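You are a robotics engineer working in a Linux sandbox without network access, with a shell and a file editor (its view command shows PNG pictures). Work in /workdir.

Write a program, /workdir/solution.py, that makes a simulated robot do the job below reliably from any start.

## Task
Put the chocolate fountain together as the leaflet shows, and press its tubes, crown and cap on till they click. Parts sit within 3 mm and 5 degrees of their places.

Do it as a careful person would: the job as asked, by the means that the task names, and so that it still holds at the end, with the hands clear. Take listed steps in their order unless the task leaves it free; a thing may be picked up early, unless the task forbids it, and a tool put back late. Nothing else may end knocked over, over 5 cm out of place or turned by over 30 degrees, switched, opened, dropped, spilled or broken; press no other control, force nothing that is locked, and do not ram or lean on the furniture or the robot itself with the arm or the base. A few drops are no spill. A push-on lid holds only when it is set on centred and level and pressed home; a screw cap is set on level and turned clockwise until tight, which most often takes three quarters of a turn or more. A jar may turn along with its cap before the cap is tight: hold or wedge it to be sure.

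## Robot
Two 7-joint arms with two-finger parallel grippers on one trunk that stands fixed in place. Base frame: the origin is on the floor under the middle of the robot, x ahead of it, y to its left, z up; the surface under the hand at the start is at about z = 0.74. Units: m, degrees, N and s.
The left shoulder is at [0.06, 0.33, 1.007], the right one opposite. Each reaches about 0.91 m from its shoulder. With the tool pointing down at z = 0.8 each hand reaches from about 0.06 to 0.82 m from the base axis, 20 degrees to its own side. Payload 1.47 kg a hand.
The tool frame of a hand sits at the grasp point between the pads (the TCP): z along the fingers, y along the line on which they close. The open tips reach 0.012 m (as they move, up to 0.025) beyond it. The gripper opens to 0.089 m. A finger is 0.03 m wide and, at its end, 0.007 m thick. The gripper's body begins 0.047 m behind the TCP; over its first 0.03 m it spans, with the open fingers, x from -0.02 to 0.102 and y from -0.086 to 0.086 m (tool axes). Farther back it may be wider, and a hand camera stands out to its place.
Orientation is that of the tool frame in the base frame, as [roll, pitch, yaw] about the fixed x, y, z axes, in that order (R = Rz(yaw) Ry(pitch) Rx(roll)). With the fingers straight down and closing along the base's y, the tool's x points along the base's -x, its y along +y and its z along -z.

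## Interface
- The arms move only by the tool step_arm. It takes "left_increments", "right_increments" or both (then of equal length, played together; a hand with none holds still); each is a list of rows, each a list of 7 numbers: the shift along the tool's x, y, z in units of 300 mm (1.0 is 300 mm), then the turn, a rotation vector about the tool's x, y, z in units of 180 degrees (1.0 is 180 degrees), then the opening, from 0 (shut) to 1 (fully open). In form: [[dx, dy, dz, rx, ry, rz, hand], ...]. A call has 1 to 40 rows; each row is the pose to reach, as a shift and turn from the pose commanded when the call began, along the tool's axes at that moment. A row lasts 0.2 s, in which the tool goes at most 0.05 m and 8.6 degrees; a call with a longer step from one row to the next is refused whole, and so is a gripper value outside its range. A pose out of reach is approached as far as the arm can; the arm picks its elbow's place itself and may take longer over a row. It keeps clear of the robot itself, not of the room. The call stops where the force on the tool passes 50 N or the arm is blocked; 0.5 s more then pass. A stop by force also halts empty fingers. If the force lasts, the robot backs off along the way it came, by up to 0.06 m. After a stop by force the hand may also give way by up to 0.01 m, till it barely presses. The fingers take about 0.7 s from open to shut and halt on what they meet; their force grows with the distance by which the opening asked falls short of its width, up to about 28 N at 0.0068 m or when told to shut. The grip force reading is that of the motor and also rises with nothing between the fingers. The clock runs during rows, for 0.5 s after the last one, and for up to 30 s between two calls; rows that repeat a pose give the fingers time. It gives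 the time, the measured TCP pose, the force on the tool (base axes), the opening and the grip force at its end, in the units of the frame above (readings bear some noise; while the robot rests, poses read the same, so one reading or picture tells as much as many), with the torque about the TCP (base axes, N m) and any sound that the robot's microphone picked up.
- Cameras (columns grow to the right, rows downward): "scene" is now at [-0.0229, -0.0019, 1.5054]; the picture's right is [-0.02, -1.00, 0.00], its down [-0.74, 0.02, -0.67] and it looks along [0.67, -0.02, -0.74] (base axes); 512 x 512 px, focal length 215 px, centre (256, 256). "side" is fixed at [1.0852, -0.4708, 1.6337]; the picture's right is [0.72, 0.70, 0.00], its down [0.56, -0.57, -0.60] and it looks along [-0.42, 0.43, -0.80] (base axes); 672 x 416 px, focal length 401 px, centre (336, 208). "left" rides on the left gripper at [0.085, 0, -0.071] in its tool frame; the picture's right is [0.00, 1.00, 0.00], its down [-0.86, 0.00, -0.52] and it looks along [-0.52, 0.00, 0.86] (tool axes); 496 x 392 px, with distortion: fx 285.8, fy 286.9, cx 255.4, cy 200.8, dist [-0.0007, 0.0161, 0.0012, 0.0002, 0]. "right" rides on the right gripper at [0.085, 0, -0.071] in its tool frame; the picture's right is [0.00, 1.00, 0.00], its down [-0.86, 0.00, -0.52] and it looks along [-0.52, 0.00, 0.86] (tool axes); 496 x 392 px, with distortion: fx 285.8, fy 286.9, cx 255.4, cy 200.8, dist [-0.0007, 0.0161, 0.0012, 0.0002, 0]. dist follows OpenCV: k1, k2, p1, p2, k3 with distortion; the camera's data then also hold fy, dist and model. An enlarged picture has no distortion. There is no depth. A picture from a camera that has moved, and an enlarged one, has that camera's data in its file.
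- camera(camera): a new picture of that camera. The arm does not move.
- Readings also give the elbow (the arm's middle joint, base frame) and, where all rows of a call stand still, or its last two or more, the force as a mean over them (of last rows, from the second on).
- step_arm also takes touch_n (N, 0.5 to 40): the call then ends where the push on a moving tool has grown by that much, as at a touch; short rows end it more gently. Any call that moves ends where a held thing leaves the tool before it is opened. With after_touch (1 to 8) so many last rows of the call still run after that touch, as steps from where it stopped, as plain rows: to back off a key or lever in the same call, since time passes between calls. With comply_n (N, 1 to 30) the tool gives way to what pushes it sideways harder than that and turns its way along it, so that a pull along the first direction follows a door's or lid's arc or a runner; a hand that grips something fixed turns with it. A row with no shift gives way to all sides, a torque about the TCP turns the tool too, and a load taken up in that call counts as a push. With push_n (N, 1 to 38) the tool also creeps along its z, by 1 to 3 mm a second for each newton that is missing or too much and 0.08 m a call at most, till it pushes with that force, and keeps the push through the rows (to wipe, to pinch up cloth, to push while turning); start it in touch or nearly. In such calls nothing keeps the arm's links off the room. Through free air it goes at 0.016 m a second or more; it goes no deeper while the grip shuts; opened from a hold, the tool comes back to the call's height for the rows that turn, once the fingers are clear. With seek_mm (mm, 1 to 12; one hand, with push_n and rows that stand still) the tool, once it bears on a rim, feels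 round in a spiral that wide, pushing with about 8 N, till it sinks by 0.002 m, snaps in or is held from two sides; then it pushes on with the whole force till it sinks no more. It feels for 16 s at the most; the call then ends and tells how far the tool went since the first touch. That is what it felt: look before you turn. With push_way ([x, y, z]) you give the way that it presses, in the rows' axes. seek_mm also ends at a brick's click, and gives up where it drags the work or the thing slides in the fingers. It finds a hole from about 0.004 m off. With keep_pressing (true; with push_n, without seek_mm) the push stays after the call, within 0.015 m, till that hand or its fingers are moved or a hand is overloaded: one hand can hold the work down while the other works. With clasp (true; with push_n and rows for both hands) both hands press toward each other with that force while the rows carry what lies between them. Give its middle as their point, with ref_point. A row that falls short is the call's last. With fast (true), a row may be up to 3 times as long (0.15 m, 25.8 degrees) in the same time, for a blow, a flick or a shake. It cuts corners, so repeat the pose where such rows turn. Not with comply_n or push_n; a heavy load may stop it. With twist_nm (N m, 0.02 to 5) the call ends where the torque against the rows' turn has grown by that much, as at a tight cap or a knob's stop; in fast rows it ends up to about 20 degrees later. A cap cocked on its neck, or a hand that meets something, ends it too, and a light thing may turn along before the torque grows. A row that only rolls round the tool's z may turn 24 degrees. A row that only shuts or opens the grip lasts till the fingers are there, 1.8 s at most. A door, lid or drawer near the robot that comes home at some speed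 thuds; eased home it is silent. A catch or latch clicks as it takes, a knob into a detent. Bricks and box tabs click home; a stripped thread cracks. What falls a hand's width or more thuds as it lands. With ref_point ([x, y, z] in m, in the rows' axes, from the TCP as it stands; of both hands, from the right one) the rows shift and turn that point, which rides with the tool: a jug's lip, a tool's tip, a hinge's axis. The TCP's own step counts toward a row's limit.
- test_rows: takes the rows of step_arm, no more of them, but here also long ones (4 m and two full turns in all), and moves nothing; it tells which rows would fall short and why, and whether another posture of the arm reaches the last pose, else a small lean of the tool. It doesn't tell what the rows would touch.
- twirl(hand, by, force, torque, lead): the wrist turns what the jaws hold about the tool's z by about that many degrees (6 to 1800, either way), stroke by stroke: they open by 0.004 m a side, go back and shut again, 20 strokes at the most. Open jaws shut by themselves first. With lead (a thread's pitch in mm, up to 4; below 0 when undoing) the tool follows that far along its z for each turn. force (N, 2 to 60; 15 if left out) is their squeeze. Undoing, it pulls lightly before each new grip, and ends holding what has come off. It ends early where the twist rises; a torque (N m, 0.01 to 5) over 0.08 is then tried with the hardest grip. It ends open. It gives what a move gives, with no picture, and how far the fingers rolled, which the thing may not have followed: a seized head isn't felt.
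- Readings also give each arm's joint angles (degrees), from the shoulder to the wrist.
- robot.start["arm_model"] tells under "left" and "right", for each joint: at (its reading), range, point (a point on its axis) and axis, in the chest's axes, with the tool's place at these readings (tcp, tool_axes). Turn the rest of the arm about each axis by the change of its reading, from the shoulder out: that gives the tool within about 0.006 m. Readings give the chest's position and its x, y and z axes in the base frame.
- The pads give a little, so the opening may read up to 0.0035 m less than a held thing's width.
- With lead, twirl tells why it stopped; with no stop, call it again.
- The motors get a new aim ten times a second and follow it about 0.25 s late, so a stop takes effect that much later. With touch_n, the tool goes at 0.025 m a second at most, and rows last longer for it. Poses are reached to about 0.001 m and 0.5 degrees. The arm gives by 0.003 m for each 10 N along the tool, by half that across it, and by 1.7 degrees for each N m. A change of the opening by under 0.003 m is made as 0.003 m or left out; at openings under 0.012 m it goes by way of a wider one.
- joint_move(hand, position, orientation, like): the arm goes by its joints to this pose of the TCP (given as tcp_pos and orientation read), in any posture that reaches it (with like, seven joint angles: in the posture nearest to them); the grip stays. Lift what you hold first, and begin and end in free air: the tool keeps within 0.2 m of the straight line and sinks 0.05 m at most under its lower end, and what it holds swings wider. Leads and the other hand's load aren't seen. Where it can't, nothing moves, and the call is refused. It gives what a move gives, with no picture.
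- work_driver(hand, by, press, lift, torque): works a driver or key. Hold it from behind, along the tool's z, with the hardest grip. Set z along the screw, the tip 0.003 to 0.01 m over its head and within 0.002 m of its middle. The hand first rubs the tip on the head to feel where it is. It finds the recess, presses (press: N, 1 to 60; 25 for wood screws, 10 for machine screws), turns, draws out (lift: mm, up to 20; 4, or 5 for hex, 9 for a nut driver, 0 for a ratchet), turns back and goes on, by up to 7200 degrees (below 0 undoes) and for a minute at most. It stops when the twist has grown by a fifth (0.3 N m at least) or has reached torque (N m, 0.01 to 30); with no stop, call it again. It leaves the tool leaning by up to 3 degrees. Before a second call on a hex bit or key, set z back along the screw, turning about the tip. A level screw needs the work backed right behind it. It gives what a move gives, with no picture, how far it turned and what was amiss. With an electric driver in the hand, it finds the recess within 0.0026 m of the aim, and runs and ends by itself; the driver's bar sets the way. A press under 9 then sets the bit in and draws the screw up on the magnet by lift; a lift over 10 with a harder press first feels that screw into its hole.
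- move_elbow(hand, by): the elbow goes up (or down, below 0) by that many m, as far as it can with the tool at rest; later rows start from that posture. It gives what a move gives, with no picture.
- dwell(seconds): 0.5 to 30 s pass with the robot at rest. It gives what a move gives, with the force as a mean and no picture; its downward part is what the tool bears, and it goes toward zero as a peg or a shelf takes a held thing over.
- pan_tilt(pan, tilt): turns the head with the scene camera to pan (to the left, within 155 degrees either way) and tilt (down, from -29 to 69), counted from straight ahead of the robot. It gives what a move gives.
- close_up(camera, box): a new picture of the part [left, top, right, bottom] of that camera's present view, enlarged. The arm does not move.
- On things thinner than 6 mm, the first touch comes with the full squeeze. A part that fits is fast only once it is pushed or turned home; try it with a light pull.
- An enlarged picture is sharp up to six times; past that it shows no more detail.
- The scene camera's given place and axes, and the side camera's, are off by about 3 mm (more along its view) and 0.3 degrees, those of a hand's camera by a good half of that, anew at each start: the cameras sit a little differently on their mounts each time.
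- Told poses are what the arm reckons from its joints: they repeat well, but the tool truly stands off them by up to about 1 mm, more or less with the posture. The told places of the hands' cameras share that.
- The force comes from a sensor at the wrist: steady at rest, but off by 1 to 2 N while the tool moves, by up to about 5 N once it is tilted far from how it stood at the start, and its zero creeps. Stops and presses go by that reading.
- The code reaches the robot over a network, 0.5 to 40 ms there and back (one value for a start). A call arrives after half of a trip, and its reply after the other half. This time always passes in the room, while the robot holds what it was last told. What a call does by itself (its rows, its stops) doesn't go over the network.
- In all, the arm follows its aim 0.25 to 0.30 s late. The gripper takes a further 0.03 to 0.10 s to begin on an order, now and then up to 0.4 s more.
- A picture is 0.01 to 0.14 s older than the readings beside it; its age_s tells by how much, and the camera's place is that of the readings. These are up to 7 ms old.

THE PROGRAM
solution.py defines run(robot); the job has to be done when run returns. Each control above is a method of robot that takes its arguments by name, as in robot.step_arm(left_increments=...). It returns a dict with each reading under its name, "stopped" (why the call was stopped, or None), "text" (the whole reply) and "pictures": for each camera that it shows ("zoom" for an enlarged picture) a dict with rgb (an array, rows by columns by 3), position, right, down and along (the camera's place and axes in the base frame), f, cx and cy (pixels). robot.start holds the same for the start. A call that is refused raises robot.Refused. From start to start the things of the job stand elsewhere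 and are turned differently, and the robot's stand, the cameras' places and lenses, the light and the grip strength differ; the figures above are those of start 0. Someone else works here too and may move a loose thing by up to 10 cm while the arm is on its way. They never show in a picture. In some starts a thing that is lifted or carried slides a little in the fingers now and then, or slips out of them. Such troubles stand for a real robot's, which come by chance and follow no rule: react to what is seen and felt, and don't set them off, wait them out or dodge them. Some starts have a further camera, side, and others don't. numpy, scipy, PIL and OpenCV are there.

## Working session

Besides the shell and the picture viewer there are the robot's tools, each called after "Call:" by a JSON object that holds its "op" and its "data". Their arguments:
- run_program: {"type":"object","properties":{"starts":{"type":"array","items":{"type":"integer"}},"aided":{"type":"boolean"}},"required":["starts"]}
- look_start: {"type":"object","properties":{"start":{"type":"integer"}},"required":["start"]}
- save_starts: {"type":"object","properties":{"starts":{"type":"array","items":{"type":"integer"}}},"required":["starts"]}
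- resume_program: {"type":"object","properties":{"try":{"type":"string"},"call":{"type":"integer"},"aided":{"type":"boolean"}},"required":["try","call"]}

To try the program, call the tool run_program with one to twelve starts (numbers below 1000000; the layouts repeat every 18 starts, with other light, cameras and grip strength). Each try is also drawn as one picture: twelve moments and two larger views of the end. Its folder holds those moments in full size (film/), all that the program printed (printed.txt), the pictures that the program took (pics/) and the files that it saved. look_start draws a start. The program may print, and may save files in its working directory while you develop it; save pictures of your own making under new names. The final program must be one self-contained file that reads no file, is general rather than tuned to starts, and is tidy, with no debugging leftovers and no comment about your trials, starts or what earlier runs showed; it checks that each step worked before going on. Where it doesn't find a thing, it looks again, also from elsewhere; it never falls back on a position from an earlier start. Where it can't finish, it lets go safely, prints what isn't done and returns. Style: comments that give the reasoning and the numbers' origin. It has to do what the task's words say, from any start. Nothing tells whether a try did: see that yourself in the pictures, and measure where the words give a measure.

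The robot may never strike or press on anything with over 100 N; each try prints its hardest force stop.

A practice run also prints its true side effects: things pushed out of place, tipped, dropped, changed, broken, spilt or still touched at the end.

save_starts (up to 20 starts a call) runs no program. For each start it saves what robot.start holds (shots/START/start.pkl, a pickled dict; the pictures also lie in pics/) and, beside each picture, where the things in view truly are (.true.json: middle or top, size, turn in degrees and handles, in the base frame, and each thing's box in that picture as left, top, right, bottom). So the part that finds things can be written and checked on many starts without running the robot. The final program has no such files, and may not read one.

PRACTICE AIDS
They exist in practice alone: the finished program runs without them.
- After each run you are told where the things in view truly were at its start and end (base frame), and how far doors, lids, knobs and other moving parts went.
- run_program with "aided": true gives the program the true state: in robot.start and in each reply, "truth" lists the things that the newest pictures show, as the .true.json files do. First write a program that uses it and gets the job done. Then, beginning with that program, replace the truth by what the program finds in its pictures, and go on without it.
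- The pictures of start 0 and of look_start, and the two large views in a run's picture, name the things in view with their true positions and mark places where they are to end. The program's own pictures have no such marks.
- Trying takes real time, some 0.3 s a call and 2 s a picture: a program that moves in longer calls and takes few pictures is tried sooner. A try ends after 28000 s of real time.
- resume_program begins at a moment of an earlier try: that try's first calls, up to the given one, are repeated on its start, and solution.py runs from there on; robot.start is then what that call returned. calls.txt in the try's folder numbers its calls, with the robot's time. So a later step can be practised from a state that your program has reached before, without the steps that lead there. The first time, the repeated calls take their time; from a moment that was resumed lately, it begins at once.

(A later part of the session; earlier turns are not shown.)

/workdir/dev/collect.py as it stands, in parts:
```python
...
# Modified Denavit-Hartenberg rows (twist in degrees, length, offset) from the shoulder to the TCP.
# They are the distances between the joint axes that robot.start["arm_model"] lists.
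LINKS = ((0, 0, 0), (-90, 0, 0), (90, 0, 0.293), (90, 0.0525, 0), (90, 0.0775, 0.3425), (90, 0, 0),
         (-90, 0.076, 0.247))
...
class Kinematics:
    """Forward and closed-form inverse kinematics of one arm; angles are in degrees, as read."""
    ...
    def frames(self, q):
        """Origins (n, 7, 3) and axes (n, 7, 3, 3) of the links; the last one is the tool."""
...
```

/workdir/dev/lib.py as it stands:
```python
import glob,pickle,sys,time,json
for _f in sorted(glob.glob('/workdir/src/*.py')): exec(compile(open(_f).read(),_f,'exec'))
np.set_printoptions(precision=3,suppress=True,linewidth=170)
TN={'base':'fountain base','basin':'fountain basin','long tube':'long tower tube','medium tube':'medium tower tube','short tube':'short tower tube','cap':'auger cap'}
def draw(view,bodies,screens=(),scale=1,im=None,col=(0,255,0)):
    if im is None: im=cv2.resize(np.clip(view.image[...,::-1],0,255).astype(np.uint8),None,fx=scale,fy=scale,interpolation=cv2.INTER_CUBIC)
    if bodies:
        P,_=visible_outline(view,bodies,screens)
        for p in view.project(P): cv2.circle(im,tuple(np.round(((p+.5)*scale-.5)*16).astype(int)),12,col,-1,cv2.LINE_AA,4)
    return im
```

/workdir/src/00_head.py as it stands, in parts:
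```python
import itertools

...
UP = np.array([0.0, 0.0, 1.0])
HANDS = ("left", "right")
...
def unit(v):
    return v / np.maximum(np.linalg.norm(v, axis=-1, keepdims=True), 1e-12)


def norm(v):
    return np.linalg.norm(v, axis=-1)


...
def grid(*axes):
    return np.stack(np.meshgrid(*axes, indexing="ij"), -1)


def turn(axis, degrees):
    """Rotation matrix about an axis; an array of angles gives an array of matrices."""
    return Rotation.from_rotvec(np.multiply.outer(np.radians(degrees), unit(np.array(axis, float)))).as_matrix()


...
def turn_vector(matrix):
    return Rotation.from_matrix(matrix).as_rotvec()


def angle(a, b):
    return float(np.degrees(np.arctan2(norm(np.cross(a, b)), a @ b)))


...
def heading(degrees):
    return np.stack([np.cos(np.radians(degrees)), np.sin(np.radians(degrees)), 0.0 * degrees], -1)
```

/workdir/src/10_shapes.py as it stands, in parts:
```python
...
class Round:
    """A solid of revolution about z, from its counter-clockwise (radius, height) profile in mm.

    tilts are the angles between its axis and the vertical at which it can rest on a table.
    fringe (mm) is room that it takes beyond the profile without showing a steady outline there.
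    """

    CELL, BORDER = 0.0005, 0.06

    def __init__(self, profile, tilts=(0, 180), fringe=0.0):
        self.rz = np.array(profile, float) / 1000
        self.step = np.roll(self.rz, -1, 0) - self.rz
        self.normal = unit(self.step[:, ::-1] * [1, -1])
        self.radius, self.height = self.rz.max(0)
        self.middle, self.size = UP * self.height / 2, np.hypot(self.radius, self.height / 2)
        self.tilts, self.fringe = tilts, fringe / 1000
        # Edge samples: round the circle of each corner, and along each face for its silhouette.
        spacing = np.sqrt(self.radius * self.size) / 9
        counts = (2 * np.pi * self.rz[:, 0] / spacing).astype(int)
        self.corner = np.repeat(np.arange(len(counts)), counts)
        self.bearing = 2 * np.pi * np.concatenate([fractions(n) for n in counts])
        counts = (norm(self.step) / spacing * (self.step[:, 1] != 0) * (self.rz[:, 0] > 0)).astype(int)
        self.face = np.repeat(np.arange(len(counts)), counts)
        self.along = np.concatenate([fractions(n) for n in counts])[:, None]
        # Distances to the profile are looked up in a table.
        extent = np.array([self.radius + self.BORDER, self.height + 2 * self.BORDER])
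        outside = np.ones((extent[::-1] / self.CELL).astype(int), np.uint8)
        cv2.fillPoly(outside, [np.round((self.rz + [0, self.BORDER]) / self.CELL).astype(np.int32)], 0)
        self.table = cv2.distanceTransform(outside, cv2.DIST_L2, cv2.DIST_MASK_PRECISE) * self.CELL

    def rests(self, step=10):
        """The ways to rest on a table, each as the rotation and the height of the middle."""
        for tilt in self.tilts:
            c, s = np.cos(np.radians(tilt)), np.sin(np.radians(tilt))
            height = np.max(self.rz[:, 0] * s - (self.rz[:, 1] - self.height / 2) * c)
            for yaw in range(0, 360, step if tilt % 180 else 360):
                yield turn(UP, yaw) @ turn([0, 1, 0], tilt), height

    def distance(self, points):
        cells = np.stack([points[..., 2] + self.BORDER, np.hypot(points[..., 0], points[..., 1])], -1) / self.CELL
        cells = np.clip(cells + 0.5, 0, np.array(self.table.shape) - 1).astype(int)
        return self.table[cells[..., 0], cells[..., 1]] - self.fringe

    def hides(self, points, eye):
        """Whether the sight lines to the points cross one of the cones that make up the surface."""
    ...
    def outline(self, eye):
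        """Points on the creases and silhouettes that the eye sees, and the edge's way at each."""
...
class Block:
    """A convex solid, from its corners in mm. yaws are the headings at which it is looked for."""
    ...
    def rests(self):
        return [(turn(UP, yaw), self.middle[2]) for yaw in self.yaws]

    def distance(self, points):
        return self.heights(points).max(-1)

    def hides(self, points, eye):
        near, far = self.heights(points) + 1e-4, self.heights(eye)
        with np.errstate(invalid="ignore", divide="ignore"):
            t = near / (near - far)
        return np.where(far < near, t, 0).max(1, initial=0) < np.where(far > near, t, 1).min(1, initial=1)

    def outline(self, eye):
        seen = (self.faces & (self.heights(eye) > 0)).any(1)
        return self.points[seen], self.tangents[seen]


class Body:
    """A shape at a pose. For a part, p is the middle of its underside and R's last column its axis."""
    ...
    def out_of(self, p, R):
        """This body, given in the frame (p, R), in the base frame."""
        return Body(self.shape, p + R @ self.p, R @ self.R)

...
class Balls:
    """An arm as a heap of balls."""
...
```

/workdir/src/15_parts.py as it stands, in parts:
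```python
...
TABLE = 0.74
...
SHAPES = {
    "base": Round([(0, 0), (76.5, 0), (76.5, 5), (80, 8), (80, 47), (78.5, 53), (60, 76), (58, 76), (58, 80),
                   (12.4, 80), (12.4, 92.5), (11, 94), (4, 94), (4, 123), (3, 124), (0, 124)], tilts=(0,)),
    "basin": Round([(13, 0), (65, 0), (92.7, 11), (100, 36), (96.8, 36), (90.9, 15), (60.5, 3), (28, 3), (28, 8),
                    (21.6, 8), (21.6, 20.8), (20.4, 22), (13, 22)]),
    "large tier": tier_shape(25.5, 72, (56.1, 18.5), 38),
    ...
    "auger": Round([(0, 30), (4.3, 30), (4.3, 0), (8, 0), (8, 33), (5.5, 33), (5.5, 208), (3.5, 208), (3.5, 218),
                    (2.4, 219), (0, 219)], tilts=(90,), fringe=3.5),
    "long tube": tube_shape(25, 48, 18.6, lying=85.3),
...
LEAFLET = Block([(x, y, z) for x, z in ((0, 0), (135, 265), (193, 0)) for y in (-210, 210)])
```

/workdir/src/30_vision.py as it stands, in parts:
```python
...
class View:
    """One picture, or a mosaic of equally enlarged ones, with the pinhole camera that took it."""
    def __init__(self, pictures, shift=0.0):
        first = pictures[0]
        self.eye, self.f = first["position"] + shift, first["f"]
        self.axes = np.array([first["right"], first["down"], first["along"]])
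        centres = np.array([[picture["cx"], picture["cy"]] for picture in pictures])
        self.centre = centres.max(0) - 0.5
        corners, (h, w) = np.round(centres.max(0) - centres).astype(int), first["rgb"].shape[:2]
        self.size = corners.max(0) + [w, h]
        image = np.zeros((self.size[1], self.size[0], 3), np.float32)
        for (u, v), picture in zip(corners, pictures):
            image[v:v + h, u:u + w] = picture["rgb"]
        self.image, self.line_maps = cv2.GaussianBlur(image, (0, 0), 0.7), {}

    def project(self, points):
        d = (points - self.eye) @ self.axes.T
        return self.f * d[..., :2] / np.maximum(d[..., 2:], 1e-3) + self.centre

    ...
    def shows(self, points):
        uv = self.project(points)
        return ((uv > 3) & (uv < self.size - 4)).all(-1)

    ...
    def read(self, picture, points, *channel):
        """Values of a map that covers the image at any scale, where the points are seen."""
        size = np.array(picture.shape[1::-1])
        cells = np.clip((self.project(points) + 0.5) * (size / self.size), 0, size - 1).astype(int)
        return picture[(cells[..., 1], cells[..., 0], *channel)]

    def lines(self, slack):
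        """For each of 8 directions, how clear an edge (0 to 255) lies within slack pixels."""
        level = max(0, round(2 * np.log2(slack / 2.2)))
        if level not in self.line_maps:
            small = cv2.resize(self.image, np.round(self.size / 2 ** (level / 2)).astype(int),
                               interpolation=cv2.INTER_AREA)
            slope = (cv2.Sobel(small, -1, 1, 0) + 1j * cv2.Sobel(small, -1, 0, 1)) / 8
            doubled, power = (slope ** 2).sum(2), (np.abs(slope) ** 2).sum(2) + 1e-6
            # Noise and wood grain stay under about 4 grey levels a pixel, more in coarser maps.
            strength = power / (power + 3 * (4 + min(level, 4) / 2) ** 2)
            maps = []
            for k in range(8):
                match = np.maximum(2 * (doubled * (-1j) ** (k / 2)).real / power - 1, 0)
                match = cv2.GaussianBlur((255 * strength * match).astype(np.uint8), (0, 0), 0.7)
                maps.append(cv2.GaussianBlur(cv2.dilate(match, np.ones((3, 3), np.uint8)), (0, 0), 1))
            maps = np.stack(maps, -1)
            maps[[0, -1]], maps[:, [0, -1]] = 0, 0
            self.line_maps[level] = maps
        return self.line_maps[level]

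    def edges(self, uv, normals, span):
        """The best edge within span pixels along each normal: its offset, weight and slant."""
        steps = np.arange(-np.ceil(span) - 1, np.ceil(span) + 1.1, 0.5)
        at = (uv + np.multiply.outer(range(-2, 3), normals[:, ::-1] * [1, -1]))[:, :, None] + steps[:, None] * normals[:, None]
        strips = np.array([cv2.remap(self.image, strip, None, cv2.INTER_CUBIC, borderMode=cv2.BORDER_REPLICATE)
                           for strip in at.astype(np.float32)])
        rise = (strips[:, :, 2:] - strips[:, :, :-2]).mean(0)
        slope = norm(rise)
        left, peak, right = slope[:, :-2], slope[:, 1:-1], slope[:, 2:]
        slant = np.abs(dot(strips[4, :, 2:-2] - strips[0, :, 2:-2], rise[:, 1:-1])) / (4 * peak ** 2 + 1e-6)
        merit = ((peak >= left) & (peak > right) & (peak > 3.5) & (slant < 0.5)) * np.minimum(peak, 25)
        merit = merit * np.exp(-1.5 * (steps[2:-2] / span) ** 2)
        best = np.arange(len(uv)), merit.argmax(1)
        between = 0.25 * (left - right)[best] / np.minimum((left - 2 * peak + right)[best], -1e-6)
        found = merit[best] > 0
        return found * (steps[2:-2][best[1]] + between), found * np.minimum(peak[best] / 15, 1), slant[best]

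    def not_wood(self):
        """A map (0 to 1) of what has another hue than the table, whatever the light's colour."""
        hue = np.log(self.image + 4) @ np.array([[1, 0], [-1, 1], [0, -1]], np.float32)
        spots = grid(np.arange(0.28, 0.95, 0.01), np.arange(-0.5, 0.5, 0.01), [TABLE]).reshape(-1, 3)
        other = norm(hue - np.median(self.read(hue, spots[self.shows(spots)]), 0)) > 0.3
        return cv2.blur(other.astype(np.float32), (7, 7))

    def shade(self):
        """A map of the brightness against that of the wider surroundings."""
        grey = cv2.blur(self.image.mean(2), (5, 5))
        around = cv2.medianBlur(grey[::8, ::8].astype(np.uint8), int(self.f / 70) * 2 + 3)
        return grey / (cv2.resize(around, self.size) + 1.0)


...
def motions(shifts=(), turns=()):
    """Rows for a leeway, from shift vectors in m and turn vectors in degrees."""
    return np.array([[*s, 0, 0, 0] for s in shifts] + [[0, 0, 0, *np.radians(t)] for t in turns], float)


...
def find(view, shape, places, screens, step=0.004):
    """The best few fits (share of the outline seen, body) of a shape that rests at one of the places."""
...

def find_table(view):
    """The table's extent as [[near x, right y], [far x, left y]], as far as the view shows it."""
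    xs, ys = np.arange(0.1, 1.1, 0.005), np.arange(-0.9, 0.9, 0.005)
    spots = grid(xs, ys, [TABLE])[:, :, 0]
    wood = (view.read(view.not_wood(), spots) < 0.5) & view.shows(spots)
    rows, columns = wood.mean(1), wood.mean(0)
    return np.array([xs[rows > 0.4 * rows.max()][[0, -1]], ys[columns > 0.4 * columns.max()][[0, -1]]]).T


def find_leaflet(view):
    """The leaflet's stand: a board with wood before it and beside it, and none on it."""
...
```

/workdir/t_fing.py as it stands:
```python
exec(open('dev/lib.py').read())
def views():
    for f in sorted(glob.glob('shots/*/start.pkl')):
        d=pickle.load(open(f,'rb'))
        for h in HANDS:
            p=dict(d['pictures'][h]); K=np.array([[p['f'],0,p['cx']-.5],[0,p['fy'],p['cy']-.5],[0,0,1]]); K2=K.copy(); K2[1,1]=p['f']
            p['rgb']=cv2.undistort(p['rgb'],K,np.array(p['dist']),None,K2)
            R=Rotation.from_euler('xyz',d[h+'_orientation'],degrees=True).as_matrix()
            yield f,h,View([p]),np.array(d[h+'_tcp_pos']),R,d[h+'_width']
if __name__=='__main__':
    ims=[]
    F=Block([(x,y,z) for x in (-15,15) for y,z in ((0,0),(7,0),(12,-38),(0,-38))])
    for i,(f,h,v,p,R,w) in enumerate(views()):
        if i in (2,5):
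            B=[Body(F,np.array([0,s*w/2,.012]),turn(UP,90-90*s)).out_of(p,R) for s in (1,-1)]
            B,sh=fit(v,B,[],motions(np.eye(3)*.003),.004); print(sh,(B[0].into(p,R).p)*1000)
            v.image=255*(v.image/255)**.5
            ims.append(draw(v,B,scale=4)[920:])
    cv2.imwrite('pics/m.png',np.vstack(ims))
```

View /workdir/pics/m.png

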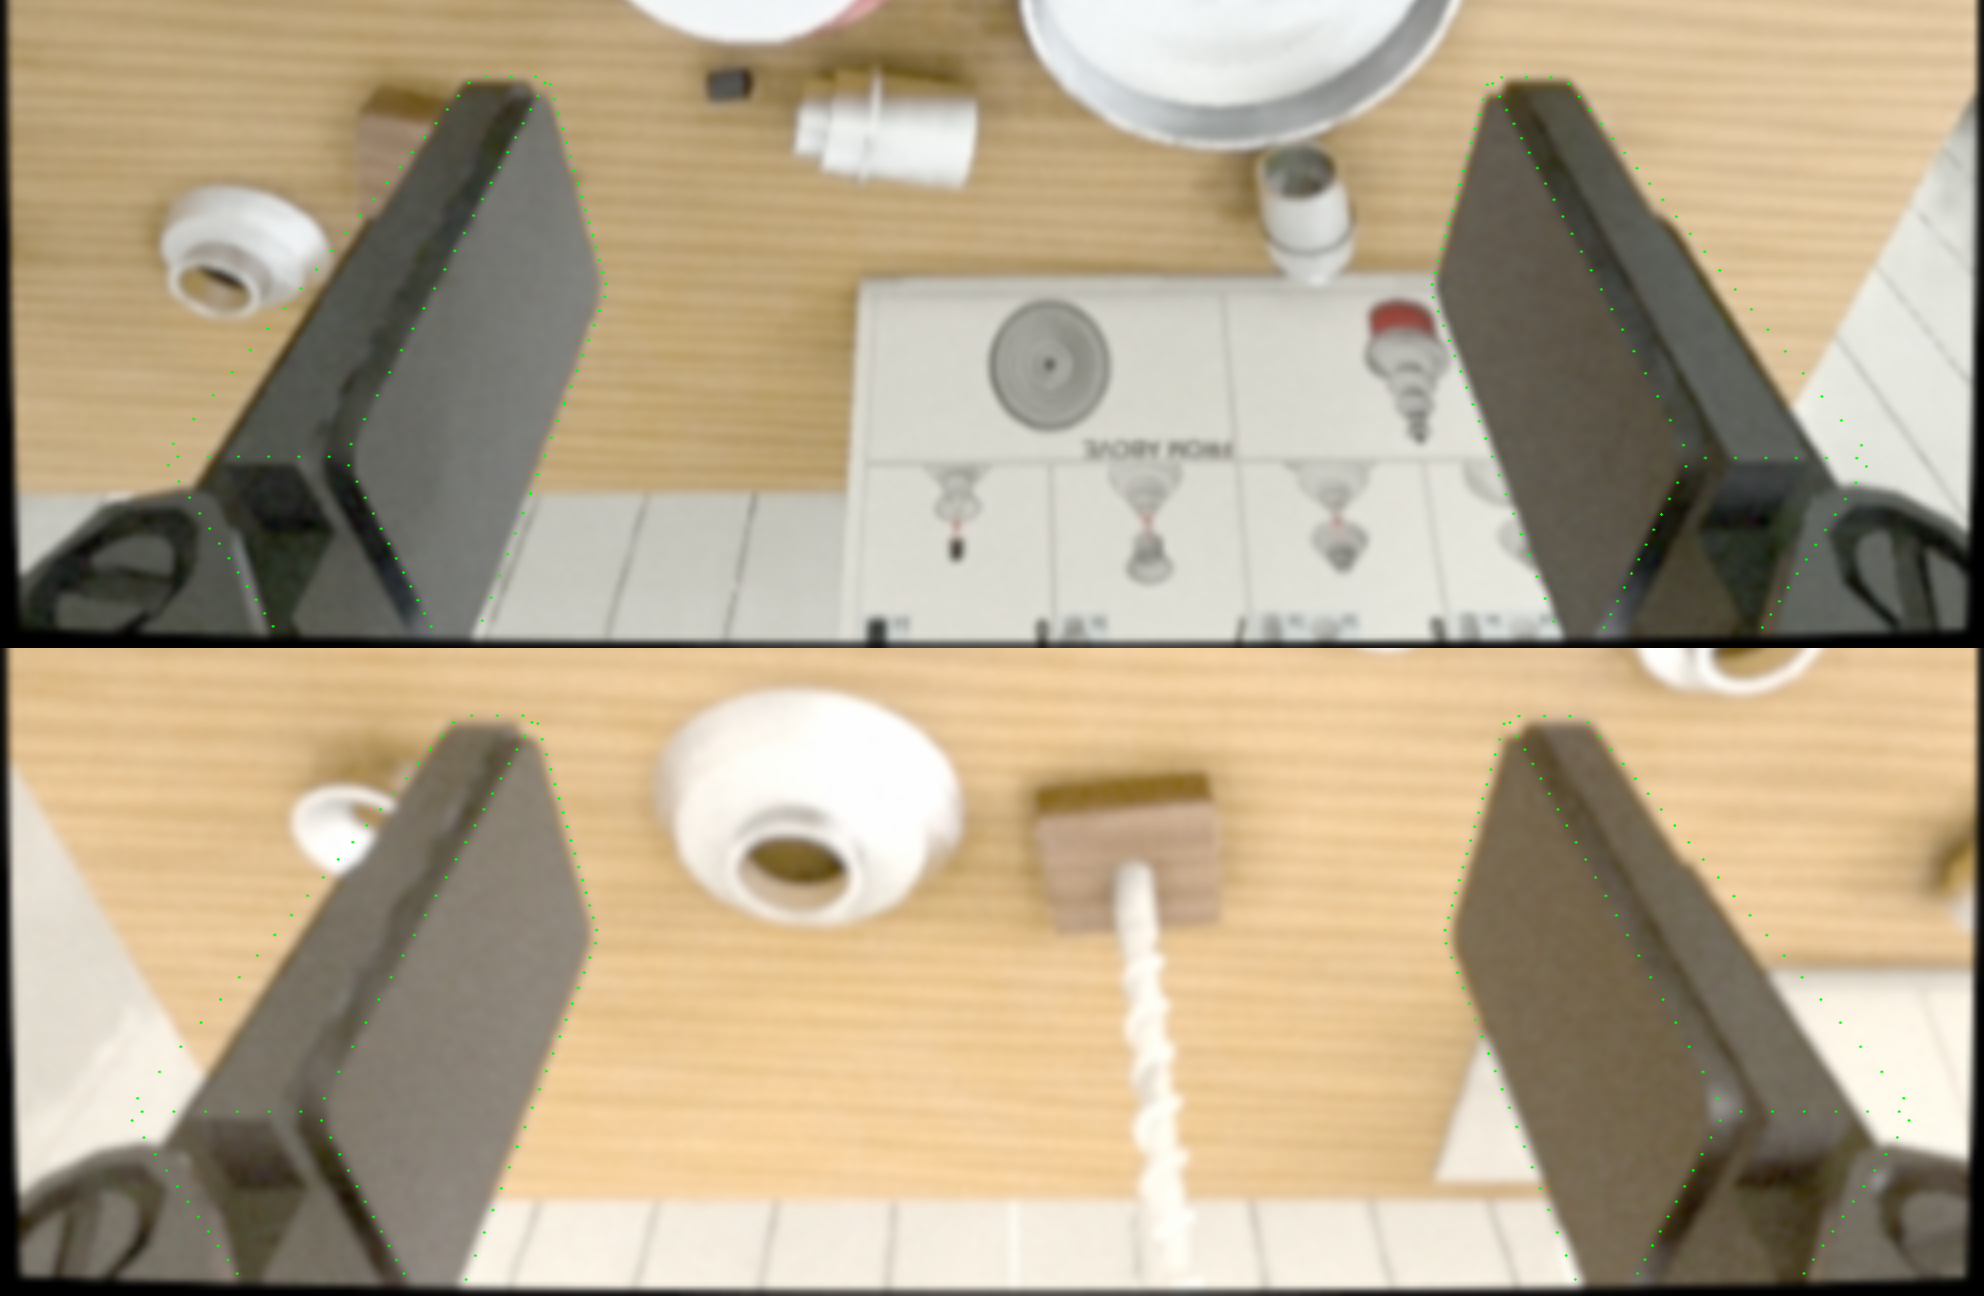

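```bash
cd /workdir && cat > t_fing2.py <<'EOF'
__name__='x'; exec(open('t_fing.py').read())
V=list(views())
def run(x,V):
    a,b,t0,t1,y0,zt,zb=x
    F=[Block([(X,s*y,z) for X in (-a,b) for y,z in ((y0,zt),(t0,zt),(t1,zb),(y0,zb))]) for s in (1,-1)]
    o=[]
    for f,h,v,p,R,w in V:
        B=[Body(Fi,np.array([0,s*w/2,.012]),np.eye(3)).out_of(p,R) for Fi,s in zip(F,(1,-1))]
        C,sh=fit(v,B,[],motions(np.eye(3)*.003),.005); o.append([*((C[0].p-B[0].p)@R*1000),sh])
    return np.array(o)
x=np.array([15,14.5,6.5,8.7,0,-.3,-38.])
def cost(x): o=run(x,V[::2]); return -o[:,3].mean()+.02*(o[:,:3].mean(0)**2).sum()+.02*x[4]**2
c=cost(x)
for st in (.6,.3):
  for rep in range(2):
    for i in range(7):
        for d in (st,-st):
            y=x.copy(); y[i]+=d; k=cost(y)
            if k<c: x,c=y,k; break
  print(x,c)
o=run(x,V); print(o[::2].mean(0),o[1::2].mean(0),o.std(0),o.min(0),o.max(0)); print(np.corrcoef(o[:,:3].T))
EOF
time python3 t_fing2.py
```

```text
[ 15.   14.5   7.1   8.7   0.   -0.9 -38. ] -0.622576542433061
[ 15.   14.2   7.7   8.7   0.   -1.5 -38.6] -0.6628622852605498
[-0.182  0.552 -0.679  0.679] [ 0.163  0.798 -0.367  0.678] [1.394 1.012 1.644 0.047] [-3.56  -1.617 -5.035  0.477] [3.449 2.664 2.965 0.763]
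[[ 1.    -0.137 -0.417]
 [-0.137  1.     0.177]
 [-0.417  0.177  1.   ]]
real	0m18.176s
user	0m18.098s
sys	0m0.198s
```

```bash
cd /workdir && python3 - <<'EOF'
import pickle
d=pickle.load(open('shots/0/start.pkl','rb')); print(d['arm_model']['left']['range'],d['arm_model']['right']['range'])
s=open('src/10_shapes.py').read()
s=s.replace("    fringe (mm) is room that it takes beyond the profile without showing a steady outline there.\n","    bulge is the profile of further room that it takes without showing a steady outline there.\n")
s=s.replace("tilts=(0, 180), fringe=0.0)","tilts=(0, 180), bulge=None)").replace("self.tilts, self.fringe = tilts, fringe / 1000","self.tilts = tilts")
s=s.replace("""        cv2.fillPoly(outside, [np.round((self.rz + [0, self.BORDER]) / self.CELL).astype(np.int32)], 0)
""","""        for polygon in (profile, bulge or profile):
            cells = (np.array(polygon) / 1000 + [0, self.BORDER]) / self.CELL
            cv2.fillPoly(outside, [np.round(cells).astype(np.int32)], 0)
""").replace(" - self.fringe","").replace("0.0005, 0.06","0.0005, 0.12")
open('src/10_shapes.py','w').write(s)
s=open('src/15_parts.py').read()
s=s.replace("fringe=3.5","bulge=[(5, 33), (9, 33), (9, 188), (5, 188)]")
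s+='''
# The leaflet's order, and the height of each part's underside over the table once it is home (m).
SEATS = {"basin": 0.080, "auger": 0.094, "long tube": 0.088, "large tier": 0.117, "medium tube": 0.158,
         "medium tier": 0.178, "short tube": 0.216, "small tier": 0.229, "crown": 0.264, "cap": 0.302}
CLICKING = ("long tube", "medium tube", "short tube", "crown", "cap")

# The bands by which a part can be held: radius, the height that the pads' lowest corner reaches,
# and the band's other end (mm). The first serves for fitting the part; on a tube it ends at the
# flange, which backs the pads as they press. A second one serves only for moving the part about.
BANDS = {"basin": [(21.6, 10, 21)], "auger": [(9, 45, 85)],
         "long tube": [(25, 53, 69.5), (25, 46, 0)], "large tier": [(29.6, 26.5, 38)],
         "medium tube": [(22, 41, 57.5), (22, 34, 0)], "medium tier": [(26.6, 23.5, 35)],
         "short tube": [(19, 31, 47.5), (19, 24, 0)], "small tier": [(23.6, 20.5, 32)],
         "crown": [(28, 17, 32), (17, 15, 0)], "cap": [(9, 1, 18.5), (9, 28, 0)]}
'''
open('src/15_parts.py','w').write(s)
EOF
cat > src/40_arm.py <<'EOF'


# ---------------------------------------------------------------------------------------------
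# The arms
# ---------------------------------------------------------------------------------------------

FULL_OPENING = 0.0888
PAD_BALLS = 40
ROLLS = np.arange(-172.0, 173.0, 8.0)
# What a hand camera sees of a finger, from the inner edge of its tip (mm; the corners are rounded).
FINGERS = {side: Block([(x, side * y, z) for x in (-15, 14.2) for y, z in ((0, -1.5), (7.7, -1.5), (8.7, -38.6), (0, -38.6))])
           for side in (1, -1)}


class Setback(Exception):
    """A step didn't work; the part is looked for and tried again."""


def fingertip(width):
    """How far the tips reach beyond the TCP: they swing on 55 mm links, upright at 18 mm opening."""
    return np.sqrt(0.055 ** 2 - (width / 2 - 0.00894) ** 2) - 0.030


def hand_balls(width):
    """Balls (centres in the tool frame, radii) that fill the pads, links, body and camera of a hand."""
    y, tip = 500 * width, 1000 * fingertip(width)
    balls = [(x, side * (y + 4), tip - back, 4) for side in (1, -1)
             for x in np.linspace(-11, 11, 4) for back in np.linspace(4, 34, 5)]
    knuckle_y, knuckle_z = 45 + 0.73 * y, -38 - 0.62 * y
    for side in (1, -1):
        balls += [(x, side * (y + 11), tip - back, 9) for x in (-5, 5) for back in (42, 54, 66)]
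        balls += [(0, side * knuckle_y, knuckle_z, 9), (0, side * (knuckle_y + y + 14) / 2, (knuckle_z + tip - 40) / 2, 9)]
        balls += [(side * 14, aside, -54, 8) for aside in range(-40, 41, 16)]
        balls += [(0, side * 20, -80, 30), (0, side * 8, -108, 38), (0, side * 8, -135, 38), (87, side * 5, -81, 17),
                  (-48, side * 6, -92, 11), (-48, side * 6, -110, 11)]
    balls += [(65, 0, -100, 13), (48, 0, -112, 13), (0, -40, -163, 15), (0, 0, -170, 42), (0, 0, -210, 47), (0, 0, -252, 50)]
    balls = np.array(balls) / 1000
    return balls[:, :3], balls[:, 3]


def load_balls(body):
    """Balls that wrap a carried part: a string along its axis and a ring round its widest edge."""
    shape = body.shape
    r, z = shape.rz[shape.rz[:, 0].argmax()]
    ring = r * heading(np.arange(0, 360, 20.0)) + z * UP
    string = np.outer(np.linspace(0, shape.height, 8), UP)
    return body.p + np.vstack([ring, string]) @ body.R.T, np.r_[np.full(18, r / 6), np.full(8, min(r, 0.02))]


class Arm:
    """One arm: its last readings, what it holds (a body in the tool frame) and its simple moves."""

    def __init__(self, robot, hand):
        self.robot, self.hand, self.kinematics = robot, hand, Kinematics(robot.start, hand)
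        self.note(robot.start)
        self.opening, self.held = self.width, None

    def note(self, reply):
        self.p, self.q, self.force, self.width = (np.array(reply[f"{self.hand}_{key}"])[()]
                                                  for key in ("tcp_pos", "joint angles", "ft_force", "width"))
        self.R = Rotation.from_euler("xyz", reply[f"{self.hand}_orientation"], degrees=True).as_matrix()
        return reply

    def glide(self, p=None, R=None, opening=None, speed=0.2, rest=0, **options):
        """Move the tool in a straight line, then stay there for rest rows."""
        shift = np.zeros(3) if p is None else (p - self.p) @ self.R
        twist = np.zeros(3) if R is None else np.degrees(turn_vector(self.R.T @ R))
        self.opening = self.opening if opening is None else opening
        count = int(np.ceil(max(min(norm(shift) / (0.2 * speed), 40 - rest), norm(twist) / 7, 1)))
        rows = [[*(shift * s / 0.3).tolist(), *(twist * s / 180).tolist(), float(min(self.opening / FULL_OPENING, 1))]
                for s in [*np.linspace(0, 1, count + 1)[1:], *[1] * rest]]
        return self.note(self.robot.step_arm(**{f"{self.hand}_increments": rows}, **options))

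    def swing(self, q):
        """Move by the joints to the posture q."""
        origins, axes = self.kinematics.frames(q)
        orientation = Rotation.from_matrix(axes[0, -1]).as_euler("xyz", degrees=True)
        return self.note(self.robot.joint_move(hand=self.hand, position=origins[0, -1].tolist(),
                                               orientation=orientation.tolist(), like=q.tolist()))

    def fingers(self):
        return [Body(shape, np.array([0, side * self.width / 2, fingertip(self.width)]), np.eye(3)).out_of(self.p, self.R)
                for side, shape in FINGERS.items()]

    def link_balls(self, q):
        """Balls from the shoulder over the elbow to the wrist, for postures q (n, 7)."""
        origins, axes = self.kinematics.frames(q)
        shoulder, bend, elbow, wrist = origins[:, 0], origins[:, 2], origins[:, 3], origins[:, 5]
        fore = wrist - LINKS[4][2] * axes[:, 4, :, 2]
        centres = [shoulder + s * (bend - shoulder) for s in (0, 0.25, 0.5, 0.75)] + [elbow]
        centres += [fore + s * (wrist - fore) for s in (0.15, 0.36, 0.57, 0.78, 1)]
        return np.stack(centres, 1), np.array([0.075] * 5 + [0.06] * 5)

    def balls(self, q):
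        """Balls for the whole arm with its hand and its load, for postures q (n, 7)."""
        origins, axes = self.kinematics.frames(q)
        groups = [hand_balls(self.width)] + ([load_balls(self.held)] if self.held else [])
        groups = [self.link_balls(q)] + [(origins[:, -1:] + centres @ axes[:, -1].transpose(0, 2, 1), radii)
                                         for centres, radii in groups]
        return np.concatenate([centres for centres, _ in groups], 1), np.concatenate([radii for _, radii in groups])

    def heap(self):
        centres, radii = self.balls(self.q)
        count = len(radii) - (len(load_balls(self.held)[1]) if self.held else 0)
        return Balls(centres[0, :count], radii[:count])
EOF
cat > src/50_plan.py <<'EOF'


# ---------------------------------------------------------------------------------------------
# Planning: grasps, the arm's stance for each, and the way there
# ---------------------------------------------------------------------------------------------

PLAY = 0.006       # room between each open pad and the part
APPROACH = 0.10    # length of the straight approach along the fingers
LEAST_GAP = 0.003  # to anything that is not to be touched; the hand cameras measure to about 1 mm

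Grasp = collections.namedtuple("Grasp", "cost held width fits")
# p, R: the tool at the part. q_back, q_over: the postures at the approach's start and straight above.
Stance = collections.namedtuple("Stance", "cost p R q_back q_over")


@functools.cache
def grasps(name):
    """The ways to hold a part across its axis, best first.

    lean is the angle between the fingers and the part's axis. At -45 degrees the hand passes by
    the auger and its camera looks at the joint from the side, so leans near that are preferred.
    """
    found = []
    for index, (radius, stop, end) in enumerate(np.array(BANDS[name]) / 1000):
        side, tip = np.sign(end - stop), np.array([0, 0, fingertip(2 * radius)])
        for lean in np.arange(-105, 105.1, 7.5):
            R = turn([0, 1, 0], 180 - lean)
            way, aside = R[:, 2], R[:, 0] * (-1 if lean > 0 else 1)
            lowest = min(way @ [x, 0, z] for x in (-0.015, 0.015) for z in (0, -0.038))
            for offset in np.arange(-0.0125, 0.008, 0.0025):
                start = offset * aside + lowest * way
                line = start + np.outer(np.arange(0, abs(end - stop), 0.0005), way)
                # The line of contact counts in full where it lies 4 mm or more inside the pad.
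                inside = np.minimum(0.015 - np.abs(line[:, 0]), 0.019 - np.abs(line[:, 2] + 0.019))
                contact = np.clip(inside / 0.004, 0, 1)
                if contact.sum() * 0.0005 > 0.005 and inside.max() > 0.004:
                    held = Body(SHAPES[name], tip + start - side * stop * way, R @ turn([0, 1, 0], 90 - 90 * side))
                    cost = 6 * (1 - contact.mean()) + abs(lean + 45) / 60 + 2 * shortfall(inside.max(), 0.01)
                    found.append(Grasp(cost, held, 2 * radius, index == 0))
    return sorted(found, key=lambda grasp: grasp.cost)


def shortfall(value, enough):
    """A cost that rises from 0, where the value is enough, to 1, where it is nil."""
    return np.maximum(1 - value / enough, 0) ** 2


class Room:
    """All that one arm has to keep clear of: bodies, the other arm, table, wall and head pole."""

    def __init__(self, arm, bodies, other_arm, wall):
        self.arm, self.bodies, self.wall = arm, bodies, wall
        heap = other_arm.heap()
        large = heap.radii > 0.016
        self.others = Balls(np.vstack([heap.centres[large], other_arm.p]), np.r_[heap.radii[large], 0.07] + 0.01)

    def gaps(self, centres, radii):
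        """The least gap for each set of balls (n, m, 3)."""
        # The table's height is known better than the places of things: 2 mm less room will do.
        gaps = np.minimum.reduce([centres[..., 2] - TABLE + 0.002, centres[..., 1] - self.wall,
                                  norm(centres[..., :2] - [-0.05, 0]) - 0.08, centres[..., 0] + 0.3])
        low, high = centres.min((0, 1)) - 0.1, centres.max((0, 1)) + 0.1
        for body in self.bodies:
            if norm(np.clip(body.centre, low, high) - body.centre) < body.shape.size:
                gaps = np.minimum(gaps, body.distance(centres))
        for centre, radius in zip(self.others.centres, self.others.radii):
            if norm(np.clip(centre, low, high) - centre) < radius:
                gaps = np.minimum(gaps, norm(centres - centre) - radius)
        return (gaps - radii).min(-1)

    def posture_gaps(self, q):
        centres, radii = self.arm.balls(q)
        # The hand and its load also have to miss the arm's own upper arm and the column under it.
        own = np.concatenate([centres[:, :5], centres[:, :1] - np.outer([0.09, 0.18], UP)], 1)
        to_self = norm(centres[:, 10:, None] - own[:, None]) - radii[10:, None] - 0.075
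        return np.minimum(self.gaps(centres, radii), to_self.min((1, 2)))

    def stance(self, grasp, body, rise, near, travel=1 / 200):
        """The best way to have the hand on a part at body, which comes or goes by rise straight up."""
        kinematics = self.arm.kinematics
        upright = abs(body.axis[2]) > 0.9
        R = body.R @ grasp.held.R.T
        if not upright:
            under, fingers = unit(np.cross(body.axis, np.cross(body.axis, UP))), R[:, 2]
            R = turn(body.axis, np.degrees(np.arctan2(np.cross(fingers, under) @ body.axis, fingers @ under))) @ R
        spins = np.arange(0, 360, 10) if upright else np.arange(-50, 51, 5)
        R = turn(body.axis, spins) @ R
        p = body.p - R @ grasp.held.p
        back, over = p - APPROACH * R[:, :, 2], p + rise * UP
        centres, radii = hand_balls(min(grasp.width + 2 * PLAY, FULL_OPENING))
        gaps = np.full(len(p), (grasp.held.distance(centres) - radii)[PAD_BALLS:].min() + 0.002)
        gaps[norm(p - LINKS[6][2] * R[:, :, 2] - kinematics.shoulder) > 0.73] = 0
        for at in [p, *np.linspace(p, back, 6)[1:], *np.linspace(p, over, 4)[1:]]:
            free = gaps > LEAST_GAP
            if free.any():
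                gaps[free] = np.minimum(gaps[free], self.gaps(at[free, None] + centres @ R[free].transpose(0, 2, 1), radii))
        free = np.flatnonzero(gaps > LEAST_GAP)
        if not len(free):
            return None
        q = np.array([kinematics.postures(at[free], R[free], np.tile(ROLLS, (len(free), 1))) for at in (p, back, over)])
        margin = np.minimum(q - kinematics.low, kinematics.high - q).min((0, 3))
        stride = np.abs(q[1:] - q[0]).max((0, 3))
        cost = (6 * shortfall(gaps, 0.014) + (not upright) * (spins / 35) ** 2)[free, None]
        cost = cost + 4 * shortfall(margin, 25) + (stride / 60) ** 2 + travel * norm(q[1] - near)
        cost[~((margin > 2) & (stride < 75))] = np.inf
        i, j = np.unravel_index(np.argsort(cost, None)[:min(80, np.isfinite(cost).sum())], cost.shape)
        if not len(i):
            return None
        # The arm picks its elbow's place itself on straight moves, so its links get more room.
        room = self.gaps(*self.arm.link_balls(q[:, i, j].reshape(-1, 7))).reshape(3, -1).min(0)
        cost = np.where(room > 0.01, cost[i, j] + 4 * shortfall(room, 0.045), np.inf)
        for k in np.argsort(cost)[:min(10, np.isfinite(cost).sum())]:
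            postures = q[:, i[k], j[k]]
            if norm(p[free[i[k]], :2] - kinematics.shoulder[:2]) > 0.25:
                return Stance(cost[k], p[free[i[k]]], R[free[i[k]]], postures[1], postures[2])
        return None

    def passable(self, path):
        """Whether the arm keeps 3 cm from everything on a path of postures, or less near its ends."""
        q = np.vstack([np.linspace(a, b, int(np.abs(b - a)[:6].max() / 2 + abs(b[6] - a[6]) / 8) + 2)
                       for a, b in zip(path, path[1:])])
        gaps = self.posture_gaps(q)
        return (gaps >= np.minimum(0.03, np.minimum(gaps[0] - 0.004 + 0.0015 * np.arange(len(q)),
                                                    gaps[-1] - 0.004 + 0.0015 * np.arange(len(q))[::-1]))).all()

    def route(self, goal):
        """Postures that lead to the goal: straight if that is free, else by the shortest detour found."""
        kinematics, start, dice = self.arm.kinematics, self.arm.q, np.random.default_rng(0)
        if self.passable([start, goal]):
            return [start, goal]
        for stops, spread in ((1, 12), (1, 25), (2, 15), (1, 45), (2, 30), (2, 45)):
            line = np.linspace(start, goal, stops + 2)
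            paths = np.tile(line, (150, 1, 1))
            paths[:, 1:-1] = np.clip(line[1:-1] + dice.normal(0, spread, (150, stops, 7)), kinematics.low + 8, kinematics.high - 8)
            paths = paths[self.posture_gaps(paths[:, 1:-1].reshape(-1, 7)).reshape(-1, stops).min(1) > 0.05]
            for path in sorted(paths, key=lambda path: norm(np.diff(path, axis=0)).sum())[:40]:
                if self.passable(path):
                    return path
        raise Setback("there is no free way for the arm")
EOF
sed -i 's/^import itertools/import collections\nimport functools\nimport itertools/' src/00_head.py
python3 - <<'EOF'
s=open('/workdir/src/30_vision.py').read()
s=s.replace("""        self.image, self.line_maps = cv2.GaussianBlur(image, (0, 0), 0.7), {}
""","""        self.image, self.line_maps = cv2.GaussianBlur(image, (0, 0), 0.7), {}
        self.unexplained = np.ones(self.size[::-1], np.uint8)
""")
s=s.replace("""            maps = np.stack(maps, -1)
""","""            maps = np.stack(maps, -1) * cv2.resize(self.unexplained, small.shape[1::-1])[..., None]
""")
s=s.replace("""    def edges(self""","""    def explain(self, body):
        \"\"\"Strike out the edges on a body that has been found, so that nothing else is matched to them.\"\"\"
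        cv2.fillConvexPoly(self.unexplained, cv2.convexHull(self.project(body.outline(self.eye)[0]).astype(np.int32)), 0)
        self.line_maps = {}

    def edges(self""")
s=s.replace("    def not_wood(self)","    @functools.cached_property\n    def not_wood(self)").replace("    def shade(self)","    @functools.cached_property\n    def shade(self)").replace("not_wood()","not_wood")
s=s.replace('''def find_table''','''def likely_places(view, name, table, known):
    """The free spots of the table where the picture's colours would suit the thing."""
    shape = SHAPES[name]
    places = grid(*[np.arange(low + 0.01, high - 0.01, 0.004) for low, high in table.T], [TABLE]).reshape(-1, 3)
    lift = UP * min(height for _, height in shape.rests())
    places = places[view.shows(places + lift)]
    ring = (places + lift)[:, None] + 0.45 * shape.size * heading(np.arange(0, 360, 45.0))
    if name == "cap":
        places = places[view.read(view.shade, places + lift) < 0.6]
    elif name == "stand":
        places = places[np.median(view.read(view.shade, ring), 1) < 0.8]
    elif name == "auger":
        places = places[view.read(view.not_wood, places + lift) > 0.5]
    else:
        places = places[view.read(view.not_wood, ring).mean(1) > 0.3]
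    for body in known:
        footprint = body.shape.radius if isinstance(body.shape, Round) else 0
        places = places[(body.distance(places + lift) > 0.008) & (norm((places - body.centre)[:, :2]) > footprint)
                        & ~body.hides(places + lift, view.eye)]
    return places


def find_table''')
open('/workdir/src/30_vision.py','w').write(s)
EOF
cat > t_survey.py <<'EOF'
exec(open('dev/lib.py').read())
for f in sorted(glob.glob('runs/00[78]*/survey.pkl')):
    if len(sys.argv)>1 and f[-14:-11] not in sys.argv[1:]: continue
    pic,tiles,T=pickle.load(open(f,'rb')); t0=time.time()
    v=View([t for _,t in tiles]); tb=find_table(v); ls,lf=find_leaflet(v); v.explain(lf)
    found={'leaflet':lf};out=['%.2f'%ls]
    for n,s in SHAPES.items():
        if n=='auger':
            st=found['stand']; pl=st.p+UP*.024+grid(*[np.arange(-.004,.005,.002)]*2,[0]).reshape(-1,3); s.tilts=(0,)
        else:
            pl=likely_places(v,n,tb,found.values())
            if n=='stand': pl=pl[v.read(v.not_wood,pl[:,None]+np.outer(np.arange(.035,.2,.01),UP)).mean(1)>.7]
        r=find(v,s,pl,list(found.values()))
        if not r: out.append(n+' NONE'); continue
        sh,b=r[0]; found[n]=b
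        if n!='stand': v.explain(b)
        oth=[x for x,c in r if norm(c.centre-b.centre)>.006 or (angle(c.axis,b.axis)>15 and n!='cap')]
        t=T.get(TN.get(n,n)); e=(b.centre-t['centre'])*1000 if t else e0
        if n=='base': e0=e
        if sh<.6 or sh-max(oth+[0])<.2 or norm((e-e0)[:2])>5: out.append('%s %.0f/%.0f %s'%(n[:3]+n.split()[-1][1:2],sh*100,100*max(oth+[0]),'' if norm((e-e0)[:2])<5 else '!%.0f'%norm((e-e0)[:2])))
    print(f[-14:-11],'%.0fs'%(time.time()-t0),''.join(out))
    pickle.dump(({k:(b.p-e0*[1,1,0]/1000,b.R) for k,b in found.items()},tb),open('pics/found_%s.pkl'%f[-14:-11],'wb'))
    im=draw(v,list(found.values())); cv2.imwrite('pics/s_%s.png'%f[-14:-11],im)
EOF
export OMP_NUM_THREADS=1 OPENBLAS_NUM_THREADS=1; python3 t_survey.py `seq 108 116` > /tmp/a & python3 t_survey.py `seq 117 125` >/tmp/b; wait; cat /tmp/a /tmp/b
cat > t_plan.py <<'EOF'
exec(open('dev/lib.py').read())
class Rb: start=pickle.load(open('shots/0/start.pkl','rb'))
arms=[Arm(Rb,h) for h in HANDS]
for a in arms:
    a.q=np.array([-30,-38,0,122,0,85,-140.]); o,R=a.kinematics.frames(a.q); a.p,a.R=o[0,-1],R[0,-1]
for st in sys.argv[1:]:
    F,tb=pickle.load(open(f'pics/found_{st}.pkl','rb')); B={k:Body(SHAPES.get(k,LEAFLET),*v) for k,v in F.items()}; out=[]; t0=time.time()
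    for n,z in SEATS.items():
        b=B.pop(n); seat=Body(b.shape,B['base'].p*[1,1,0]+UP*(TABLE+z),np.eye(3)); best=(np.inf,); top=.124 if n in('basin','auger') else .313; can=0
        rooms=[Room(a,list(B.values()),o,tb[0,1]-.13) for a,o in (arms,arms[::-1])]
        for g in grasps(n):
            if g.cost+2.5>best[0]: break
            for r in rooms:
                s1=r.stance(g,b,.08,r.arm.q); can+=s1 is not None
                if not g.fits or not s1 or g.cost+s1.cost>best[0]: continue
                s2=r.stance(g,seat,top+.025-z,s1.q_over)
                if s2 and g.cost+s1.cost+s2.cost<best[0]: best=(g.cost+s1.cost+s2.cost,g,r.arm.hand,s1,s2)
        if len(best)>1: g=best[1]; out.append('%s %s%.0f %.0f/%.0f/%.0f'%(n[:3],best[2][0],np.degrees(np.arctan2(g.held.axis[0],-g.held.axis[2])),g.cost,best[3].cost,best[4].cost))
        else: out.append(n+' NONE(%d)'%can)
        B[n]=seat
    print(int(st)%18,'%.0fs'%(time.time()-t0),'; '.join(out),flush=True)
EOF
timeout 200 python3 t_plan.py 108 109
```

```text
[[-175.0, 175.0], [-116.0, 118.0], [-175.0, 175.0], [-3.0, 181.0], [-175.0, 175.0], [-95.0, 178.0], [-175.0, 175.0]] [[-175.0, 175.0], [-116.0, 118.0], [-175.0, 175.0], [-3.0, 181.0], [-175.0, 175.0], [-95.0, 178.0], [-175.0, 175.0]]
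108 28s 0.62stat 46/28 augu 58/0 capa 44/37 
109 30s 0.58stat 70/65 augu 0/0 !282capa 55/55 
110 27s 0.71stat 66/53 augu 48/0 
111 27s 0.68stat 56/41 augu 46/0 capa 60/48 
112 30s 0.58augu 57/0 capa 52/51 
113 29s 0.67stat 44/33 augu 48/0 capa 45/41 
114 31s 0.59augu 52/0 capa 49/25 
115 29s 0.64stat 43/29 augu 51/0 shou 54/21 
116 27s 0.77stat 60/51 augu 7/0 !747
117 26s 0.68basa 56/22 stat 59/46 augu 9/0 !256capa 51/48 !341
118 26s 0.67stat 55/40 augu 55/0 capa 49/27 
119 26s 0.62stat 45/31 medu 59/33 capa 50/34 
120 22s 0.71stat 51/39 augu 48/0 lonu 47/36 capa 44/26 
121 25s 0.46stat 63/49 augu 53/0 
122 26s 0.58stat 51/34 augu 53/0 medu 59/29 capa 53/17 
123 23s 0.68stat 46/33 augu 52/0 medu 58/33 capa 49/22 
124 24s 0.61augu 50/0 medu 81/33 !5shou 70/32 !8cror 76/46 !5capa 59/32 
125 25s 0.59stat 63/47 augu 51/0 capa 46/31 
0 3s bas l0 2/0/0; aug r-45 1/1/1; lon l-45 1/1/1; lar l-45 2/1/2; med l-82 2/1/2; med r-45 2/1/1; sho l-90 2/1/1; sma r0 2/0/1; cro r-45 1/1/1; cap NONE(0)
1 5s bas l0 2/0/0; auger NONE(0); lon r-45 4/5/1; lar r-52 2/1/1; med l90 3/1/1; med r-45 2/1/1; sho l-90 2/1/1; sma r-52 2/1/1; cro r-45 1/1/1; cap NONE(18)
```

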